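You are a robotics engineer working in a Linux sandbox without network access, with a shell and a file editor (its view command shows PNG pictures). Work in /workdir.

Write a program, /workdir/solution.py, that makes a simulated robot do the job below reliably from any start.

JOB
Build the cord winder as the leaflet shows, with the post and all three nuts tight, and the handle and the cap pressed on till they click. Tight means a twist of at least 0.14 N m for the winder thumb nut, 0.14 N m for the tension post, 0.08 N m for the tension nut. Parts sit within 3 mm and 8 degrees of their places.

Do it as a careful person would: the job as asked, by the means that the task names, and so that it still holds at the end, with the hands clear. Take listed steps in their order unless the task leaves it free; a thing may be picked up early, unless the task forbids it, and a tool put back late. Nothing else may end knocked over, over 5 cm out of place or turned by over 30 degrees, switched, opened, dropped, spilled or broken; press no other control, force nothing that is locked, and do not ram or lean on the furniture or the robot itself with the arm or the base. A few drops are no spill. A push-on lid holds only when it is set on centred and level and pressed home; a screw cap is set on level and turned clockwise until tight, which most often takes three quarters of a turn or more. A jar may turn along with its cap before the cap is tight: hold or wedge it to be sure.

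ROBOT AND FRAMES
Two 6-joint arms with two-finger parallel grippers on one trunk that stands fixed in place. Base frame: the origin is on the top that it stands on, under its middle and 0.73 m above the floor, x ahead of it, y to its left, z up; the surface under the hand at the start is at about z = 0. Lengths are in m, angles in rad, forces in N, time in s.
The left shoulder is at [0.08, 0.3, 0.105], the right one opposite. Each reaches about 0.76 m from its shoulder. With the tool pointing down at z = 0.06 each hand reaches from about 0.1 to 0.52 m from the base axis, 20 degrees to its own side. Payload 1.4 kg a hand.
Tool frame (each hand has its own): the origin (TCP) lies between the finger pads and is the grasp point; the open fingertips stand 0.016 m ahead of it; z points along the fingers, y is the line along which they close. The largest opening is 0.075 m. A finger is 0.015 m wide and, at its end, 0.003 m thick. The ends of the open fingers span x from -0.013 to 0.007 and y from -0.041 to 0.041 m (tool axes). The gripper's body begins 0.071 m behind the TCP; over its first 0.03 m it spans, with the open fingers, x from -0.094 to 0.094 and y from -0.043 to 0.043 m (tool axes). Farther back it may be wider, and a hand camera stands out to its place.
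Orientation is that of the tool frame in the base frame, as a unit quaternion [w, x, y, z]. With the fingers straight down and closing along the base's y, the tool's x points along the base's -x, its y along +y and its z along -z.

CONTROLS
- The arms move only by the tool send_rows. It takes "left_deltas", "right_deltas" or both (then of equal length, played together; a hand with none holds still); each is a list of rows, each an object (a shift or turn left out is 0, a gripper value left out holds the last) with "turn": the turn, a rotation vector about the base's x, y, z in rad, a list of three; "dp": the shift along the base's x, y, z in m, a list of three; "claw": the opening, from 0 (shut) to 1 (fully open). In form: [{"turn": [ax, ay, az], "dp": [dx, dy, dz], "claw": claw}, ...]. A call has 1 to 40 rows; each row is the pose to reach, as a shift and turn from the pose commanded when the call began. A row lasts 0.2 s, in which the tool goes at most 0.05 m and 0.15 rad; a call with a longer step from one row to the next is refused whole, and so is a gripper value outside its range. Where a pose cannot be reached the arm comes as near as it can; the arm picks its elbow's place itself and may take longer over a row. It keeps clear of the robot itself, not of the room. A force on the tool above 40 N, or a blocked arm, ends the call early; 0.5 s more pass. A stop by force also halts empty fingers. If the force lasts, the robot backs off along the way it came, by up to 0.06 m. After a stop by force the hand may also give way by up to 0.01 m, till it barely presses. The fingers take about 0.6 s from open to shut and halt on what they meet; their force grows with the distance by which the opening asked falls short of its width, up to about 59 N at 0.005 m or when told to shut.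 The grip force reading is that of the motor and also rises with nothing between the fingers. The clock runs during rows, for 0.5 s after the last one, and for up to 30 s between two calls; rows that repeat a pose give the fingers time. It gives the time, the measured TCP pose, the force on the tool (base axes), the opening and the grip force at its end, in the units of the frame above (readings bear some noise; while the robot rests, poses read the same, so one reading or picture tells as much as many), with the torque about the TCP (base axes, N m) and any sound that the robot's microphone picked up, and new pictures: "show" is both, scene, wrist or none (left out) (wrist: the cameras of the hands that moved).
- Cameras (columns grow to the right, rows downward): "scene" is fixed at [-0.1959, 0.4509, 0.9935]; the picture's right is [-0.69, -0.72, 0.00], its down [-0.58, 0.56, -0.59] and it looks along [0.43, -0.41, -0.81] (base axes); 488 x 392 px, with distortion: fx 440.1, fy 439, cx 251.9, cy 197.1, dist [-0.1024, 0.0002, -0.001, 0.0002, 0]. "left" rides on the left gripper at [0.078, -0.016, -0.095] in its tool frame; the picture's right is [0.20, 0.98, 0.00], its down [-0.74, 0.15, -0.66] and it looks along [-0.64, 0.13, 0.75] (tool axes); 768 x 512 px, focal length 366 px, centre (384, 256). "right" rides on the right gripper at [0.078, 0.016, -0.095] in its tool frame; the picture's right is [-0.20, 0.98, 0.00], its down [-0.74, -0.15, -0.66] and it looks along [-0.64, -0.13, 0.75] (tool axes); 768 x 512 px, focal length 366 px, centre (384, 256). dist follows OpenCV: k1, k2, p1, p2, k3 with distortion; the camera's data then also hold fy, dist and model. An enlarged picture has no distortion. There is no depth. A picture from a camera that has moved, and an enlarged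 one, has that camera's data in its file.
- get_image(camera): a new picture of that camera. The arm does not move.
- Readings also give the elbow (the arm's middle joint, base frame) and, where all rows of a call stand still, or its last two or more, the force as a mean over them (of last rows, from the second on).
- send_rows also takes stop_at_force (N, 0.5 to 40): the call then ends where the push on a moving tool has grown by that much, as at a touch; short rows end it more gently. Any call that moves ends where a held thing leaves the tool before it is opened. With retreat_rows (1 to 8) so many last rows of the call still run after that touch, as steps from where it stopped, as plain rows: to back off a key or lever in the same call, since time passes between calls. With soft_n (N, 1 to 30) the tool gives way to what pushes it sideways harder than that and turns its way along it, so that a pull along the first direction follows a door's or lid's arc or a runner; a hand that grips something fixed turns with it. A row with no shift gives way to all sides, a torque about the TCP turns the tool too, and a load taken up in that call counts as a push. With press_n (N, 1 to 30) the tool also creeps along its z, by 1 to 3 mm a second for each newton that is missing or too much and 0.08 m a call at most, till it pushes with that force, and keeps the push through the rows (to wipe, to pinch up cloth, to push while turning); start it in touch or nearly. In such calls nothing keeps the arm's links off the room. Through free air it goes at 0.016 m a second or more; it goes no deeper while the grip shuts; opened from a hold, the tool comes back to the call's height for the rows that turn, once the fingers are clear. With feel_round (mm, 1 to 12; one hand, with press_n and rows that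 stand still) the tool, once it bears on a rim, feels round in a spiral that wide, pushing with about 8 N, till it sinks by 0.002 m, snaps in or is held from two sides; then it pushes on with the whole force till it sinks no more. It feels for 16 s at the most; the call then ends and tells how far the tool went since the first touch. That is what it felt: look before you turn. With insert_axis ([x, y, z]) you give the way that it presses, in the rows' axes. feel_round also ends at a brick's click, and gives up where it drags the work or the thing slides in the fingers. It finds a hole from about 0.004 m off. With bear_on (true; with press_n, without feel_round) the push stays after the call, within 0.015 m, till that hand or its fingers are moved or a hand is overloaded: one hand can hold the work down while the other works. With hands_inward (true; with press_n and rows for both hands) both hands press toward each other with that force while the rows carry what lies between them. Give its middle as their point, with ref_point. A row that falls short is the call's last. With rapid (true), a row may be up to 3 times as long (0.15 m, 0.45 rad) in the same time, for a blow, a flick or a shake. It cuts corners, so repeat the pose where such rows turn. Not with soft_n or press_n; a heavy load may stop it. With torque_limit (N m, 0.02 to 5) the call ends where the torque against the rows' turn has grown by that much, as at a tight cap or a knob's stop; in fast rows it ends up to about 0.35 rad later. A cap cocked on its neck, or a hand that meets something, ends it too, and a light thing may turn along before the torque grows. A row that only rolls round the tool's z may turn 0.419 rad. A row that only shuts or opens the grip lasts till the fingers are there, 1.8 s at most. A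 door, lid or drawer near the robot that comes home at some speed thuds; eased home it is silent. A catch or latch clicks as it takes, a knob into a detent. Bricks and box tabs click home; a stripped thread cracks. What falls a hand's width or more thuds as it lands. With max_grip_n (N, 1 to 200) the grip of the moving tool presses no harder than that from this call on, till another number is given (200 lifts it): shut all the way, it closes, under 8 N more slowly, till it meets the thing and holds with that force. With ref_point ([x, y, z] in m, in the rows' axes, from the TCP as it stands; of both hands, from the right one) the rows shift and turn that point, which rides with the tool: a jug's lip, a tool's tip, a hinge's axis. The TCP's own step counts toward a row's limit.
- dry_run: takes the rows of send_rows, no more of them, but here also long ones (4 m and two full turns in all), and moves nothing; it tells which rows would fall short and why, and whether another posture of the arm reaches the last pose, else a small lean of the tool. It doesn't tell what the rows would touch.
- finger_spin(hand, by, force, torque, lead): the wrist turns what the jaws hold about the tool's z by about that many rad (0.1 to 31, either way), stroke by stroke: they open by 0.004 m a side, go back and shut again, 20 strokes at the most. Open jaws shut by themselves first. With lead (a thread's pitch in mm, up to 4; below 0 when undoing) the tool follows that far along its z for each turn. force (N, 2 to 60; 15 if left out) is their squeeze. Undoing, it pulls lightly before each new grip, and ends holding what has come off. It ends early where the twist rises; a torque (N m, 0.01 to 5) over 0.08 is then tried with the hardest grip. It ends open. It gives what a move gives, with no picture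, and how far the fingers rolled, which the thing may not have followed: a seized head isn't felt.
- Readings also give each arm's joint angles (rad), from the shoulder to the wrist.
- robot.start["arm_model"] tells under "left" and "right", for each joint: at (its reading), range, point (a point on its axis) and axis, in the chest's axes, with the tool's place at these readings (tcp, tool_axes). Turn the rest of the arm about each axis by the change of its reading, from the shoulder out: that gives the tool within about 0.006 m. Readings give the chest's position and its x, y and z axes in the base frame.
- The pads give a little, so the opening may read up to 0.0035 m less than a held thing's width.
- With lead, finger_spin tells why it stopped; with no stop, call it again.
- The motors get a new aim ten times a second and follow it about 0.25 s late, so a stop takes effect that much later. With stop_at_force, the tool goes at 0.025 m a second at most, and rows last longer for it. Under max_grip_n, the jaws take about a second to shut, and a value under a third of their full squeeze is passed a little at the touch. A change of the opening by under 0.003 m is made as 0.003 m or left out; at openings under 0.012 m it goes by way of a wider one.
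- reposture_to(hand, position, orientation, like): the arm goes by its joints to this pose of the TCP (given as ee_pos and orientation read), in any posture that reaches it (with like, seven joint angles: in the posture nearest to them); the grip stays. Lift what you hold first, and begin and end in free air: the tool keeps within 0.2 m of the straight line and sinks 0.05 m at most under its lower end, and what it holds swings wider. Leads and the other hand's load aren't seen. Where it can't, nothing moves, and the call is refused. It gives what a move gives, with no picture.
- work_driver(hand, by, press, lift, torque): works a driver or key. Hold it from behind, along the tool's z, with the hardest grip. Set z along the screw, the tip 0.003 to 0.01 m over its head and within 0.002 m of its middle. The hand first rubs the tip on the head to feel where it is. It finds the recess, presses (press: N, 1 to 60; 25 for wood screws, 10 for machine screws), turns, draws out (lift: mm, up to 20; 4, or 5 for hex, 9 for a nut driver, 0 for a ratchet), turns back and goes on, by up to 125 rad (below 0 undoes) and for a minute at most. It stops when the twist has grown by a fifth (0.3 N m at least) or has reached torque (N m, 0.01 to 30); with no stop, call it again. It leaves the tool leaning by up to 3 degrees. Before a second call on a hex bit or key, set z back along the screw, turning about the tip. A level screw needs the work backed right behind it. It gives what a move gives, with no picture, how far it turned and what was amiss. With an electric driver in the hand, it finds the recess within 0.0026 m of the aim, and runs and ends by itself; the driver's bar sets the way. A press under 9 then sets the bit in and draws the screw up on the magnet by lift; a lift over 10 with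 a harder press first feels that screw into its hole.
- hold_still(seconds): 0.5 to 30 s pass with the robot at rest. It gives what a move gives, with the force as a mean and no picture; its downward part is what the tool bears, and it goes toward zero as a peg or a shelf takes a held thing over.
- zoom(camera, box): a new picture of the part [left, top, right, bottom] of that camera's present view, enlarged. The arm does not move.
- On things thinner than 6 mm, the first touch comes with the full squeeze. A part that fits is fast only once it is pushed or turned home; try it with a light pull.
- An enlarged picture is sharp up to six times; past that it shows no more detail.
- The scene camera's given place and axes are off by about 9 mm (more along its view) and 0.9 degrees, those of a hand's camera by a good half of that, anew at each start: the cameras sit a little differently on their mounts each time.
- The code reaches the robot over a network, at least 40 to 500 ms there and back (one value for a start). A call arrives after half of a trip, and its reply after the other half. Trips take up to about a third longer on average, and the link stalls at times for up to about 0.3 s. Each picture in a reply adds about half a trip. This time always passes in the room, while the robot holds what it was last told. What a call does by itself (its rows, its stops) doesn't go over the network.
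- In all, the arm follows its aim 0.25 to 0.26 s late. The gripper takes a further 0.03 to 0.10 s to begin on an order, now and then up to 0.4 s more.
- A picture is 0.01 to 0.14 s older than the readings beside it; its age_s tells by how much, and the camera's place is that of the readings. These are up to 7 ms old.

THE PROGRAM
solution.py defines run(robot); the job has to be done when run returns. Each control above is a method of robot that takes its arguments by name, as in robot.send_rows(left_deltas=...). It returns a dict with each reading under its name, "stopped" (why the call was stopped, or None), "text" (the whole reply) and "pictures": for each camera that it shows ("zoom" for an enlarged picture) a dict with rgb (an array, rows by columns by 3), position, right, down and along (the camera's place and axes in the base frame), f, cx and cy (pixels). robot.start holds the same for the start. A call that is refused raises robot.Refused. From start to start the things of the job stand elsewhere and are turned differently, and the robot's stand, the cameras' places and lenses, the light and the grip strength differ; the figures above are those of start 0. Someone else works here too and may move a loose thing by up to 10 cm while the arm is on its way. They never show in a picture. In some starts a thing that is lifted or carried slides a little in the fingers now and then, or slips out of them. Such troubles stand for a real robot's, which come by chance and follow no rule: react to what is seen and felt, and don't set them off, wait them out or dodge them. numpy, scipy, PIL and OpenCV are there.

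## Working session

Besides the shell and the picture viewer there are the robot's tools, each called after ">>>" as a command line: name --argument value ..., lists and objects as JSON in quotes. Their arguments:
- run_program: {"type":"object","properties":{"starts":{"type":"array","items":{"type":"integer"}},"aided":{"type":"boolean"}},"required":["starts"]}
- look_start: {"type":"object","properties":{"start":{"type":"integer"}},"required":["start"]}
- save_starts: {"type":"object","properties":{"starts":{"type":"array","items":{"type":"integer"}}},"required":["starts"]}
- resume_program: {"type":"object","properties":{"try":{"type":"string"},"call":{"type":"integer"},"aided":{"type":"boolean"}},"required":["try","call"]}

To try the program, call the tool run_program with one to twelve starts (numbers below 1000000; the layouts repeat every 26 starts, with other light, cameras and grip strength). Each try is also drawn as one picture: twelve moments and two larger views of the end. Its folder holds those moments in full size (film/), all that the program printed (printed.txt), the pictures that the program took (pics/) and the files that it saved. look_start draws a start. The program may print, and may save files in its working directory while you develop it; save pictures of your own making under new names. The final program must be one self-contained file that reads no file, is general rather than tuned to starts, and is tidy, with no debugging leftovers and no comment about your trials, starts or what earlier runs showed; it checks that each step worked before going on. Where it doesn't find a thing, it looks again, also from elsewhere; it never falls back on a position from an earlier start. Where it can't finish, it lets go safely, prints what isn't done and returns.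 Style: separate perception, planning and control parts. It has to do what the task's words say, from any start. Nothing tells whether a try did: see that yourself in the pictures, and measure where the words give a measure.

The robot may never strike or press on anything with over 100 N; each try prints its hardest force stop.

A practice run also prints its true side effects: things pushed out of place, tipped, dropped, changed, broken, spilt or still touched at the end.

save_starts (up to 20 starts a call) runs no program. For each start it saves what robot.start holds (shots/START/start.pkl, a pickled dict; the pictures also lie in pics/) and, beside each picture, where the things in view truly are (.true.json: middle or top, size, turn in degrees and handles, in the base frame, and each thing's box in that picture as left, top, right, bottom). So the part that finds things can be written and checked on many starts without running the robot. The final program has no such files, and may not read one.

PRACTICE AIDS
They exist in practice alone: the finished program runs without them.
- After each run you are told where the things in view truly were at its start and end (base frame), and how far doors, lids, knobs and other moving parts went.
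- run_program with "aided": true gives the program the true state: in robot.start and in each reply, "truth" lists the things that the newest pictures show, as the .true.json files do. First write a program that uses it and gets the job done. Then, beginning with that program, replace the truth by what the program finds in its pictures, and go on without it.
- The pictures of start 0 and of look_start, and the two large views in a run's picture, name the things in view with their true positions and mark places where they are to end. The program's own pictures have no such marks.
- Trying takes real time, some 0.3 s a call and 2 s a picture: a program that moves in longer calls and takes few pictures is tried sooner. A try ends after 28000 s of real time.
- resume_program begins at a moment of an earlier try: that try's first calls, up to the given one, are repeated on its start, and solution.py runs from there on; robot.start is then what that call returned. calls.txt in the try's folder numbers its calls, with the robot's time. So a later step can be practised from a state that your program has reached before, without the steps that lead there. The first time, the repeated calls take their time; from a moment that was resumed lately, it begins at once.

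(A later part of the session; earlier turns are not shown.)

>>> run_program --starts '[400,401,402,403,404,405,406,407,408,409,410,411]'

```text
start 400: the program ran to its end; ended at 2239 s after 1136 calls; force stops 0; side effects: none; picture: runs/044_start400/film.png
truly, at the start (base frame, m): crank wheel middle [0.086, 0.109, 0.031], turned -11.0 degrees; idler gear middle [0.355, 0.036, 0.01], turned 64.0 degrees; reel pinion middle [-0.055, 0.158, 0.035], turned 80.0 degrees; drive flange middle [0.744, -0.226, 0.006], turned -50.0 degrees; reel core middle [0.484, -0.113, 0.022], turned 43.0 degrees; top flange middle [0.255, -0.189, 0.006], turned -12.0 degrees; tension disc middle [0.494, -0.276, 0.02], turned -45.0 degrees; tension disc middle [0.54, -0.322, 0.023], turned -45.0 degrees; tension spring middle [0.682, -0.209, 0.007], turned 5.0 degrees; cord guide middle [0.666, -0.284, 0.041], turned -45.0 degrees; winder thumb nut middle [0.383, -0.356, 0.007], turned -70.0 degrees; winder thumb nut middle [0.436, -0.091, 0.007], turned -124.0 degrees; tension post middle [0.451, -0.396, 0.009], turned -126.0 degrees; tension nut middle [0.509, -0.16, 0.007], turned -85.0 degrees; winder parts board middle [0.56, -0.285, 0.013], turned -45.0 degrees; cord winder leaflet middle [0.552, 0.069, 0.133], turned -48.0 degrees
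truly, at the end (base frame, m): crank wheel middle [0.278, -0.025, 0.047], turned -40.0 degrees; idler gear middle [0.329, -0.074, 0.026], turned 49.0 degrees; reel pinion middle [0.357, -0.103, 0.051], turned -130.0 degrees; drive flange middle [0.358, -0.104, 0.036], turned -74.0 degrees; reel core middle [0.357, -0.104, 0.058], turned 57.0 degrees; top flange middle [0.357, -0.103, 0.08], turned -178.0 degrees; tension disc middle [0.402, -0.147, 0.049], turned 133.0 degrees; tension disc middle [0.402, -0.147, 0.054], turned 133.0 degrees; tension spring middle [0.402, -0.147, 0.059], turned -70.0 degrees; cord guide middle [0.433, -0.178, 0.031], turned -45.0 degrees; winder thumb nut middle [0.358, -0.103, 0.094], turned -28.0 degrees; idler cap middle [0.329, -0.075, 0.042], turned 110.0 degrees; crank handle middle [0.248, 0.0, 0.072], turned 165.0 degrees; winder thumb nut middle [0.286, -0.032, 0.062], turned 145.0 degrees; tension post middle [0.402, -0.147, 0.041], turned -83.0 degrees; tension nut middle [0.402, -0.147, 0.073], turned -71.0 degrees
Trying again, as the fingers met something over the crank handle
Trying again, as the fingers did not close on the drive flange
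The cord winder is built.

start 401: the program ran to its end; ended at 2135 s after 1152 calls; force stops 0; side effects: none; picture: runs/044_start401/film.png
truly, at the start (base frame, m): crank wheel middle [0.262, 0.19, 0.031], turned 157.0 degrees; idler gear middle [0.15, -0.209, 0.01], turned 5.0 degrees; reel pinion middle [-0.038, 0.148, 0.035], turned 157.0 degrees; drive flange middle [0.441, -0.022, 0.006], turned 122.0 degrees; reel core middle [0.36, -0.351, 0.022], turned 36.0 degrees; top flange middle [0.693, -0.372, 0.006], turned -133.0 degrees; tension disc middle [0.494, -0.276, 0.02], turned -45.0 degrees; tension disc middle [0.54, -0.322, 0.023], turned -45.0 degrees; tension spring middle [0.427, -0.26, 0.007], turned 117.0 degrees; cord guide middle [0.666, -0.284, 0.041], turned -45.0 degrees; winder thumb nut middle [0.475, -0.192, 0.007], turned 31.0 degrees; idler cap middle [0.132, 0.086, 0.006], turned 106.0 degrees; crank handle middle [0.204, -0.119, 0.009], turned 58.0 degrees; winder thumb nut middle [0.31, -0.177, 0.007], turned -85.0 degrees; tension post middle [0.512, -0.141, 0.009], turned -175.0 degrees; tension nut middle [0.365, -0.416, 0.007], turned -90.0 degrees
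truly, at the end (base frame, m): crank wheel middle [0.276, -0.033, 0.047], turned 5.0 degrees; idler gear middle [0.329, -0.075, 0.026], turned 147.0 degrees; reel pinion middle [0.358, -0.103, 0.051], turned 41.0 degrees; drive flange middle [0.358, -0.103, 0.036], turned 103.0 degrees; reel core middle [0.358, -0.103, 0.058], turned 80.0 degrees; top flange middle [0.358, -0.103, 0.08], turned -106.0 degrees; tension disc middle [0.402, -0.147, 0.049], turned 134.0 degrees; tension disc middle [0.402, -0.147, 0.054], turned 120.0 degrees; tension spring middle [0.402, -0.146, 0.059], turned -64.0 degrees; cord guide middle [0.433, -0.178, 0.031], turned -45.0 degrees; winder thumb nut middle [0.358, -0.103, 0.094], turned -67.0 degrees; idler cap middle [0.329, -0.075, 0.042], turned 71.0 degrees; crank handle middle [0.237, -0.036, 0.072], turned 179.0 degrees; winder thumb nut middle [0.286, -0.032, 0.062], turned 112.0 degrees; tension post middle [0.402, -0.147, 0.041], turned -97.0 degrees; tension nut middle [0.402, -0.147, 0.073], turned -51.0 degrees
The cord winder is built.

start 402: the program ran to its end; ended at 2461 s after 1119 calls; force stops 0; side effects: none; picture: runs/044_start402/film.png
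truly, at the start (base frame, m): crank wheel middle [0.241, 0.193, 0.031], turned -24.0 degrees; idler gear middle [0.123, -0.126, 0.01], turned -49.0 degrees; reel pinion middle [0.376, -0.056, 0.035], turned 116.0 degrees; drive flange middle [0.449, -0.35, 0.006], turned 79.0 degrees; reel core middle [0.337, -0.312, 0.036], turned 142.0 degrees; top flange middle [0.266, -0.398, 0.009], turned -119.0 degrees; tension disc middle [0.304, -0.495, 0.02], turned -90.0 degrees; tension disc middle [0.304, -0.56, 0.023], turned -90.0 degrees; cord guide middle [0.42, -0.622, 0.041], turned -90.0 degrees; winder thumb nut middle [0.419, -0.657, 0.007], turned 141.0 degrees; idler cap middle [0.333, 0.204, 0.006], turned -75.0 degrees; crank handle middle [0.552, 0.065, 0.009], turned -2.0 degrees; winder thumb nut middle [0.195, -0.538, 0.007], turned -179.0 degrees; tension post middle [0.333, -0.708, 0.009], turned -39.0 degrees; tension nut middle [0.563, -0.547, 0.007], turned -165.0 degrees; winder parts board middle [0.345, -0.548, 0.013], turned -90.0 degrees
truly, at the end (base frame, m): crank wheel middle [0.33, -0.165, 0.047], turned -89.0 degrees; idler gear middle [0.33, -0.236, 0.026], turned 64.0 degrees; reel pinion middle [0.33, -0.276, 0.051], turned 85.0 degrees; drive flange middle [0.329, -0.276, 0.036], turned 85.0 degrees; reel core middle [0.329, -0.275, 0.058], turned -156.0 degrees; top flange middle [0.329, -0.275, 0.08], turned 148.0 degrees; tension disc middle [0.33, -0.338, 0.049], turned 105.0 degrees; tension disc middle [0.33, -0.338, 0.054], turned -31.0 degrees; tension spring middle [0.33, -0.337, 0.059], turned -14.0 degrees; cord guide middle [0.33, -0.382, 0.031], turned -90.0 degrees; winder thumb nut middle [0.33, -0.175, 0.062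], turned -95.0 degrees; idler cap middle [0.33, -0.235, 0.042], turned 150.0 degrees; crank handle middle [0.329, -0.125, 0.072], turned 147.0 degrees; winder thumb nut middle [0.33, -0.276, 0.094], turned 118.0 degrees; tension post middle [0.33, -0.338, 0.041], turned -103.0 degrees; tension nut middle [0.33, -0.338, 0.073], turned 166.0 degrees
Trying again, as the thumb nut is not where it was
The cord winder is built.

start 403: the simulator could not run this start; take another

start 404: the program ran to its end; ended at 2247 s after 1015 calls; force stops 0; side effects: none; picture: runs/044_start404/film.png
truly, at the start (base frame, m): crank wheel middle [0.1, -0.159, 0.031], turned -160.0 degrees; idler gear middle [0.485, 0.021, 0.01], turned 10.0 degrees; reel pinion middle [0.434, -0.236, 0.035], turned 50.0 degrees; drive flange middle [0.433, -0.396, 0.006], turned -14.0 degrees; reel core middle [0.202, -0.264, 0.022], turned 11.0 degrees; top flange middle [0.325, -0.42, 0.009], turned -12.0 degrees; tension disc middle [0.304, -0.495, 0.02], turned -90.0 degrees; tension disc middle [0.304, -0.56, 0.023], turned -90.0 degrees; tension spring middle [0.211, -0.478, 0.007], turned -146.0 degrees; cord guide middle [0.42, -0.622, 0.041], turned -90.0 degrees; winder thumb nut middle [0.291, -0.229, 0.021], turned 102.0 degrees; idler cap middle [0.322, -0.057, 0.006], turned 29.0 degrees; crank handle middle [0.385, -0.019, 0.009], turned 3.0 degrees; winder thumb nut middle [0.258, -0.399, 0.007], turned -91.0 degrees; tension post middle [0.256, -0.533, 0.021], turned 40.0 degrees; tension nut middle [0.488, -0.607, 0.007], turned 127.0 degrees
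truly, at the end (base frame, m): crank wheel middle [0.329, -0.165, 0.047], turned -86.0 degrees; idler gear middle [0.33, -0.236, 0.026], turned -104.0 degrees; reel pinion middle [0.33, -0.276, 0.051], turned 38.0 degrees; drive flange middle [0.33, -0.275, 0.036], turned 39.0 degrees; reel core middle [0.33, -0.276, 0.058], turned -169.0 degrees; top flange middle [0.33, -0.276, 0.08], turned 50.0 degrees; tension disc middle [0.33, -0.338, 0.049], turned -91.0 degrees; tension disc middle [0.33, -0.338, 0.054], turned 105.0 degrees; tension spring middle [0.33, -0.339, 0.059], turned 172.0 degrees; cord guide middle [0.33, -0.382, 0.031], turned -90.0 degrees; winder thumb nut middle [0.33, -0.175, 0.062], turned 160.0 degrees; idler cap middle [0.33, -0.235, 0.042], turned 5.0 degrees; crank handle middle [0.326, -0.126, 0.072], turned 141.0 degrees; winder thumb nut middle [0.33, -0.276, 0.094], turned -118.0 degrees; tension post middle [0.33, -0.338, 0.041], turned -131.0 degrees; tension nut middle [0.33, -0.338, 0.073], turned -171.0 degrees
The cord winder is built.

start 405: the program ran to its end; ended at 2410 s after 1116 calls; force stops 0; side effects: none; picture: runs/044_start405/film.png
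truly, at the start (base frame, m): crank wheel middle [0.269, 0.212, 0.031], turned -144.0 degrees; idler gear middle [0.208, -0.206, 0.01], turned -88.0 degrees; reel pinion middle [0.22, -0.04, 0.035], turned 135.0 degrees; drive flange middle [0.158, -0.629, 0.006], turned -129.0 degrees; reel core middle [0.306, -0.249, 0.036], turned -38.0 degrees; top flange middle [0.518, -0.702, 0.006], turned 112.0 degrees; tension disc middle [0.327, -0.473, 0.02], turned -96.0 degrees; tension disc middle [0.32, -0.537, 0.023], turned -96.0 degrees; tension spring middle [0.184, -0.465, 0.007], turned 127.0 degrees; cord guide middle [0.43, -0.61, 0.041], turned -96.0 degrees; winder thumb nut middle [0.279, -0.68, 0.007], turned -4.0 degrees; idler cap middle [0.042, -0.097, 0.006], turned -50.0 degrees; crank handle middle [0.313, -0.029, 0.009], turned 107.0 degrees; winder thumb nut middle [0.443, -0.393, 0.007], turned -131.0 degrees; tension post middle [0.329, -0.626, 0.017], turned -62.0 degrees; tension nut middle [0.335, -0.339, 0.021], turned -127.0 degrees
truly, at the end (base frame, m): crank wheel middle [0.335, -0.166, 0.047], turned -119.0 degrees; idler gear middle [0.33, -0.236, 0.026], turned 51.0 degrees; reel pinion middle [0.33, -0.276, 0.051], turned 79.0 degrees; drive flange middle [0.33, -0.276, 0.036], turned 18.0 degrees; reel core middle [0.33, -0.276, 0.058], turned 147.0 degrees; top flange middle [0.33, -0.276, 0.08], turned 86.0 degrees; tension disc middle [0.33, -0.338, 0.049], turned -151.0 degrees; tension disc middle [0.33, -0.338, 0.054], turned -2.0 degrees; tension spring middle [0.33, -0.338, 0.059], turned -97.0 degrees; cord guide middle [0.33, -0.382, 0.031], turned -90.0 degrees; winder thumb nut middle [0.33, -0.175, 0.062],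 turned 75.0 degrees; idler cap middle [0.33, -0.235, 0.042], turned 30.0 degrees; crank handle middle [0.354, -0.132, 0.072], turned 143.0 degrees; winder thumb nut middle [0.33, -0.276, 0.094], turned -23.0 degrees; tension post middle [0.33, -0.338, 0.041], turned -115.0 degrees; tension nut middle [0.33, -0.338, 0.073], turned -41.0 degrees
Trying again, as the tension nut is not where it was
The cord winder is built.

start 406: the program ran to its end; ended at 1947 s after 975 calls; force stops 0; side effects: none; picture: runs/044_start406/film.png
truly, at the start (base frame, m): crank wheel middle [0.434, -0.03, 0.031], turned 138.0 degrees; idler gear middle [0.085, -0.103, 0.01], turned -55.0 degrees; reel pinion middle [0.263, 0.106, 0.035], turned 72.0 degrees; drive flange middle [0.656, -0.144, 0.006], turned -122.0 degrees; reel core middle [0.4, -0.246, 0.022], turned -88.0 degrees; top flange middle [0.778, -0.294, 0.006], turned 124.0 degrees; tension disc middle [0.479, -0.325, 0.02], turned -55.0 degrees; tension disc middle [0.517, -0.378, 0.023], turned -55.0 degrees; cord guide middle [0.647, -0.361, 0.041], turned -55.0 degrees; winder thumb nut middle [0.571, -0.364, 0.019], turned 64.0 degrees; idler cap middle [0.124, 0.16, 0.006], turned -19.0 degrees; crank handle middle [0.252, -0.235, 0.009], turned 50.0 degrees; winder thumb nut middle [0.499, -0.171, 0.007], turned -37.0 degrees; tension post middle [0.52, -0.1, 0.009], turned -89.0 degrees; tension nut middle [0.48, -0.408, 0.019], turned -179.0 degrees; winder parts board middle [0.543, -0.344, 0.013], turned -55.0 degrees
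truly, at the end (base frame, m): crank wheel middle [0.279, -0.025, 0.047], turned -43.0 degrees; idler gear middle [0.329, -0.074, 0.026], turned -72.0 degrees; reel pinion middle [0.358, -0.103, 0.051], turned 42.0 degrees; drive flange middle [0.358, -0.103, 0.036], turned -78.0 degrees; reel core middle [0.358, -0.103, 0.058], turned -87.0 degrees; top flange middle [0.358, -0.103, 0.08], turned 145.0 degrees; tension disc middle [0.402, -0.147, 0.049], turned 116.0 degrees; tension disc middle [0.402, -0.147, 0.054], turned 116.0 degrees; tension spring middle [0.402, -0.147, 0.059], turned -117.0 degrees; cord guide middle [0.433, -0.178, 0.031], turned -44.0 degrees; winder thumb nut middle [0.358, -0.103, 0.094], turned 113.0 degrees; idler cap middle [0.329, -0.075, 0.042], turned 168.0 degrees; crank handle middle [0.25, 0.002, 0.072], turned 179.0 degrees; winder thumb nut middle [0.286, -0.032, 0.062], turned 12.0 degrees; tension post middle [0.402, -0.147, 0.041], turned -94.0 degrees; tension nut middle [0.402, -0.147, 0.073], turned -146.0 degrees
The cord winder is built.

start 407: the program ran to its end; ended at 1986 s after 1077 calls; force stops 0; side effects: none; picture: runs/044_start407/film.png
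truly, at the start (base frame, m): crank wheel middle [0.186, -0.134, 0.031], turned -96.0 degrees; idler gear middle [0.033, 0.126, 0.01], turned -82.0 degrees; reel pinion middle [0.106, -0.067, 0.035], turned 51.0 degrees; drive flange middle [0.697, -0.336, 0.006], turned -117.0 degrees; reel core middle [0.409, -0.175, 0.036], turned 157.0 degrees; top flange middle [0.693, -0.162, 0.006], turned -119.0 degrees; tension disc middle [0.494, -0.276, 0.02], turned -45.0 degrees; tension disc middle [0.54, -0.322, 0.023], turned -45.0 degrees; cord guide middle [0.666, -0.284, 0.041], turned -45.0 degrees; winder thumb nut middle [0.375, -0.262, 0.007], turned -14.0 degrees; crank handle middle [0.152, 0.158, 0.009], turned 48.0 degrees; winder thumb nut middle [0.524, -0.076, 0.007], turned -39.0 degrees; tension post middle [0.569, -0.426, 0.012], turned -68.0 degrees; tension nut middle [0.356, -0.315, 0.007], turned 22.0 degrees; winder parts board middle [0.56, -0.285, 0.013], turned -45.0 degrees; cord winder leaflet middle [0.534, 0.098, 0.133], turned -45.0 degrees
truly, at the end (base frame, m): crank wheel middle [0.278, -0.025, 0.047], turned -41.0 degrees; idler gear middle [0.329, -0.074, 0.026], turned -147.0 degrees; reel pinion middle [0.358, -0.103, 0.051], turned 78.0 degrees; drive flange middle [0.358, -0.103, 0.036], turned -100.0 degrees; reel core middle [0.358, -0.103, 0.058], turned -130.0 degrees; top flange middle [0.358, -0.102, 0.08], turned -104.0 degrees; tension disc middle [0.402, -0.147, 0.049], turned -16.0 degrees; tension disc middle [0.401, -0.147, 0.054], turned 132.0 degrees; tension spring middle [0.401, -0.147, 0.059], turned -32.0 degrees; cord guide middle [0.433, -0.178, 0.031], turned -45.0 degrees; winder thumb nut middle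 [0.358, -0.103, 0.094], turned 27.0 degrees; idler cap middle [0.329, -0.075, 0.042], turned 1.0 degrees; crank handle middle [0.249, 0.001, 0.072], turned 178.0 degrees; winder thumb nut middle [0.286, -0.032, 0.062], turned 4.0 degrees; tension post middle [0.402, -0.147, 0.041], turned -116.0 degrees; tension nut middle [0.402, -0.147, 0.073], turned 51.0 degrees
Trying again, as the fingers did not close on the drive flange
The cord winder is built.

start 408: the program ran to its end; ended at 1884 s after 1058 calls; force stops 0; side effects: none; picture: runs/044_start408/film.png
truly, at the start (base frame, m): crank wheel middle [0.353, 0.522, 0.031], turned 169.0 degrees; idler gear middle [0.167, 0.072, 0.01], turned -21.0 degrees; reel pinion middle [0.251, 0.303, 0.035], turned 67.0 degrees; drive flange middle [0.446, 0.003, 0.006], turned -141.0 degrees; reel core middle [0.43, -0.163, 0.034], turned -173.0 degrees; top flange middle [0.3, -0.344, 0.006], turned 42.0 degrees; tension disc middle [0.276, -0.094, 0.02], turned -90.0 degrees; tension disc middle [0.277, -0.159, 0.023], turned -90.0 degrees; cord guide middle [0.393, -0.22, 0.041], turned -90.0 degrees; winder thumb nut middle [0.467, 0.166, 0.007], turned -123.0 degrees; idler cap middle [0.099, 0.463, 0.006], turned 105.0 degrees; crank handle middle [0.432, 0.277, 0.009], turned -42.0 degrees; winder thumb nut middle [0.163, 0.155, 0.007], turned 175.0 degrees; tension post middle [0.175, -0.191, 0.009], turned -167.0 degrees; tension nut middle [0.453, -0.296, 0.007], turned -53.0 degrees; winder parts board middle [0.318, -0.146, 0.013], turned -90.0 degrees
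truly, at the end (base frame, m): crank wheel middle [0.329, 0.235, 0.047], turned -86.0 degrees; idler gear middle [0.33, 0.164, 0.026], turned -137.0 degrees; drive flange middle [0.33, 0.124, 0.036], turned 35.0 degrees; reel core middle [0.33, 0.124, 0.058], turned -109.0 degrees; top flange middle [0.329, 0.124, 0.08], turned -107.0 degrees; tension disc middle [0.33, 0.062, 0.049], turned 86.0 degrees; tension disc middle [0.33, 0.062, 0.054], turned 75.0 degrees; tension spring middle [0.33, 0.062, 0.059], turned -76.0 degrees; cord guide middle [0.33, 0.018, 0.031], turned -90.0 degrees; winder thumb nut middle [0.33, 0.124, 0.094], turned 144.0 degrees; crank handle middle [0.327, 0.275, 0.072], turned -116.0 degrees; winder thumb nut middle [0.33, 0.225, 0.062], turned 45.0 degrees; tension post middle [0.33, 0.062, 0.041], turned -172.0 degrees; tension nut middle [0.33, 0.062, 0.073], turned -140.0 degrees; winder parts board middle [0.317, -0.146, 0.013], turned -90.0 degrees
Trying again, as there is no room to turn the tension nut
The cord winder is built.

start 409: the program ran to its end; ended at 1860 s after 1055 calls; force stops 0; side effects: none; picture: runs/044_start409/film.png
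truly, at the start (base frame, m): crank wheel middle [0.07, -0.097, 0.031], turned 62.0 degrees; idler gear middle [0.248, 0.084, 0.01], turned -150.0 degrees; drive flange middle [0.417, -0.035, 0.006], turned 7.0 degrees; reel core middle [0.469, -0.196, 0.022], turned 135.0 degrees; top flange middle [0.268, -0.163, 0.006], turned -29.0 degrees; tension disc middle [0.515, -0.282, 0.02], turned -47.0 degrees; tension disc middle [0.559, -0.33, 0.023], turned -47.0 degrees; cord guide middle [0.686, -0.296, 0.041], turned -47.0 degrees; winder thumb nut middle [0.452, -0.101, 0.007], turned 2.0 degrees; idler cap middle [0.132, 0.178, 0.006], turned -85.0 degrees; crank handle middle [0.173, 0.019, 0.009], turned 89.0 degrees; winder thumb nut middle [0.475, -0.361, 0.009], turned -122.0 degrees; tension post middle [0.481, -0.091, 0.009], turned -11.0 degrees; winder parts board middle [0.581, -0.293, 0.013], turned -47.0 degrees; cord winder leaflet middle [0.521, 0.099, 0.133], turned -46.0 degrees
truly, at the end (base frame, m): crank wheel middle [0.278, -0.025, 0.047], turned -41.0 degrees; idler gear middle [0.329, -0.074, 0.026], turned 33.0 degrees; reel pinion middle [0.357, -0.103, 0.051], turned -44.0 degrees; drive flange middle [0.357, -0.103, 0.036], turned 135.0 degrees; reel core middle [0.357, -0.103, 0.058], turned 16.0 degrees; top flange middle [0.357, -0.103, 0.08], turned -11.0 degrees; tension disc middle [0.402, -0.147, 0.049], turned -28.0 degrees; tension disc middle [0.402, -0.147, 0.054], turned -18.0 degrees; tension spring middle [0.402, -0.147, 0.059], turned -25.0 degrees; cord guide middle [0.433, -0.178, 0.031], turned -45.0 degrees; winder thumb nut middle [0.358, -0.103, 0.094], turned 61.0 degrees; idler cap middle [0.329, -0.075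, 0.042], turned -46.0 degrees; crank handle middle [0.249, 0.001, 0.072], turned 169.0 degrees; winder thumb nut middle [0.286, -0.032, 0.062], turned -1.0 degrees; tension post middle [0.402, -0.147, 0.041], turned -95.0 degrees; tension nut middle [0.402, -0.147, 0.073], turned 175.0 degrees
Trying again, as the fingers met something over the thumb nut
The cord winder is built.

start 410: the program ran to its end; ended at 1908 s after 1014 calls; force stops 0; side effects: none; picture: runs/044_start410/film.png
truly, at the start (base frame, m): crank wheel middle [0.372, 0.167, 0.031], turned -137.0 degrees; idler gear middle [0.185, -0.26, 0.01], turned 12.0 degrees; drive flange middle [0.25, -0.103, 0.006], turned 143.0 degrees; reel core middle [0.179, -0.104, 0.022], turned -54.0 degrees; top flange middle [0.422, -0.312, 0.006], turned -82.0 degrees; cord guide middle [0.307, -0.539, 0.041], turned -66.0 degrees; crank handle middle [0.424, -0.101, 0.009], turned -175.0 degrees; winder thumb nut middle [0.456, -0.239, 0.007], turned 4.0 degrees; tension post middle [0.361, -0.539, 0.013], turned 28.0 degrees; tension nut middle [0.402, -0.57, 0.007], turned -138.0 degrees; cord winder leaflet middle [0.61, -0.099, 0.133], turned -90.0 degrees; winder parts board middle [0.208, -0.502, 0.013], turned -66.0 degrees; cord cone middle [0.65, -0.48, 0.083], turned -90.0 degrees; cord cone middle [0.64, -0.595, 0.083], turned -90.0 degrees
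truly, at the end (base frame, m): crank wheel middle [0.33, -0.065, 0.047], turned -88.0 degrees; idler gear middle [0.33, -0.136, 0.026], turned 60.0 degrees; reel pinion middle [0.33, -0.176, 0.051], turned -57.0 degrees; drive flange middle [0.329, -0.175, 0.036], turned -116.0 degrees; reel core middle [0.329, -0.176, 0.058], turned -160.0 degrees; top flange middle [0.329, -0.175, 0.08], turned -65.0 degrees; tension disc middle [0.33, -0.238, 0.049], turned -14.0 degrees; tension disc middle [0.33, -0.238, 0.054], turned -44.0 degrees; tension spring middle [0.33, -0.237, 0.059], turned 34.0 degrees; cord guide middle [0.33, -0.282, 0.031], turned -90.0 degrees; winder thumb nut middle [0.33, -0.075, 0.062], turned -94.0 degrees; idler cap middle [0.33, -0.135, 0.042], turned -12.0 degrees; crank handle middle [0.328, -0.025, 0.072], turned -164.0 degrees; winder thumb nut middle [0.33, -0.176, 0.094], turned 76.0 degrees; tension post middle [0.33, -0.238, 0.041], turned -41.0 degrees; tension nut middle [0.33, -0.238, 0.073], turned -66.0 degrees
The cord winder is built.

start 411: the program ran to its end; ended at 2215 s after 1156 calls; force stops 0; side effects: none; picture: runs/044_start411/film.png
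truly, at the start (base frame, m): crank wheel middle [0.238, 0.137, 0.031], turned 149.0 degrees; idler gear middle [0.403, 0.042, 0.01], turned 44.0 degrees; reel pinion middle [0.113, 0.021, 0.035], turned 142.0 degrees; drive flange middle [0.658, -0.414, 0.006], turned -18.0 degrees; reel core middle [0.33, -0.121, 0.036], turned -148.0 degrees; top flange middle [0.275, -0.188, 0.006], turned -42.0 degrees; tension disc middle [0.494, -0.276, 0.02], turned -45.0 degrees; tension disc middle [0.54, -0.322, 0.023], turned -45.0 degrees; tension spring middle [0.397, -0.323, 0.007], turned 111.0 degrees; cord guide middle [0.666, -0.284, 0.041], turned -45.0 degrees; winder thumb nut middle [0.454, -0.221, 0.007], turned -74.0 degrees; crank handle middle [0.231, -0.082, 0.009], turned -79.0 degrees; winder thumb nut middle [0.497, -0.419, 0.007], turned -175.0 degrees; tension post middle [0.375, -0.155, 0.023], turned -125.0 degrees; tension nut middle [0.695, -0.134, 0.007], turned -62.0 degrees; winder parts board middle [0.56, -0.285, 0.013], turned -45.0 degrees
truly, at the end (base frame, m): crank wheel middle [0.279, -0.024, 0.047], turned -48.0 degrees; idler gear middle [0.329, -0.075, 0.026], turned -103.0 degrees; reel pinion middle [0.358, -0.103, 0.051], turned 125.0 degrees; drive flange middle [0.357, -0.103, 0.036], turned 122.0 degrees; reel core middle [0.357, -0.103, 0.058], turned -151.0 degrees; top flange middle [0.358, -0.103, 0.08], turned 45.0 degrees; tension disc middle [0.402, -0.147, 0.049], turned -32.0 degrees; tension disc middle [0.402, -0.147, 0.054], turned -17.0 degrees; tension spring middle [0.401, -0.147, 0.059], turned 139.0 degrees; cord guide middle [0.433, -0.179, 0.031], turned -45.0 degrees; winder thumb nut middle [0.286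, -0.032, 0.062], turned -54.0 degrees; idler cap middle [0.329, -0.075, 0.042], turned 60.0 degrees; crank handle middle [0.253, 0.005, 0.072], turned -175.0 degrees; winder thumb nut middle [0.358, -0.103, 0.094], turned 93.0 degrees; tension post middle [0.402, -0.147, 0.041], turned -85.0 degrees; tension nut middle [0.402, -0.147, 0.073], turned -100.0 degrees
The cord winder is built.
```

View /workdir/runs/044_start408/film.png

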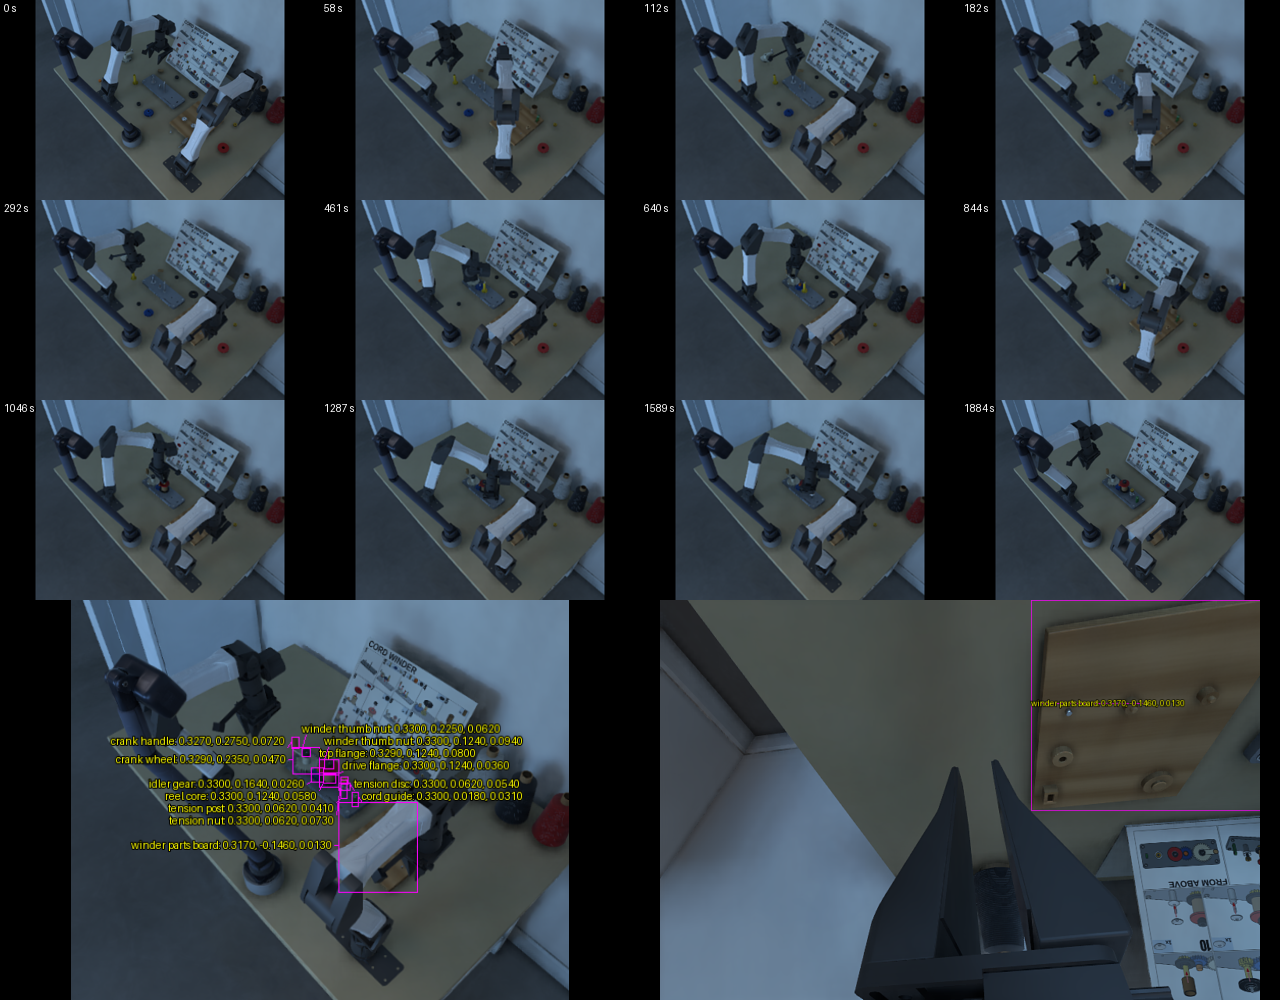

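```bash
cd /workdir; ls runs/044_start408 runs/044_start408/film; ls runs/044_start408/pics | tail -8; for d in runs/044_*; do echo $d $(grep -c -i click $d/calls.txt) $(grep -c -i -E "thud|crack" $d/calls.txt); done; tail -3 runs/044_start408/calls.txt; cat runs/044_start408/printed.txt | tail -5 | cut -c1-300
```

```text
runs/044_start408:
calls.txt
film
film.png
pics
printed.txt
solution.py

runs/044_start408/film:
00_0s.png
01_58s.png
02_112s.png
03_182s.png
04_292s.png
05_461s.png
06_640s.png
07_844s.png
08_1046s.png
09_1287s.png
10_1589s.png
11_1884s.png
983_right.json
983_right.png
984_zoom.json
984_zoom.png
991_right.json
991_right.png
992_zoom.json
992_zoom.png
runs/044_start400 0 0
runs/044_start401 0 0
runs/044_start402 0 0
runs/044_start404 0 0
runs/044_start405 0 0
runs/044_start406 0 0
runs/044_start407 0 0
runs/044_start408 0 0
runs/044_start409 0 0
runs/044_start410 0 0
runs/044_start411 0 0
1056 1880.9 s get_image
1057 1881.1 s zoom
1058 1884.3 s send_rows
Trying again, as there is no room to turn the tension nut
The cord winder is built.
```

```bash
cd /workdir && ls runs/044_start408/pics | grep png | sort -n | tail -8; python - <<'E'
from PIL import Image
import glob,os
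fs=sorted(glob.glob('/workdir/runs/044_start408/pics/*.png'),key=lambda f:int(os.path.basename(f).split('_')[0]))[-6:]
W=Image.new('RGB',(3*600,2*450))
for i,f in enumerate(fs):
    im=Image.open(f); im.thumbnail((600,450)); W.paste(im,((i%3)*600,(i//3)*450))
W.save('/tmp/last.png')
E
```

```text
1022_zoom.png
1036_right.png
1037_zoom.png
1039_right.png
1040_zoom.png
1043_left.png
1122_left.png
1123_zoom.png
```

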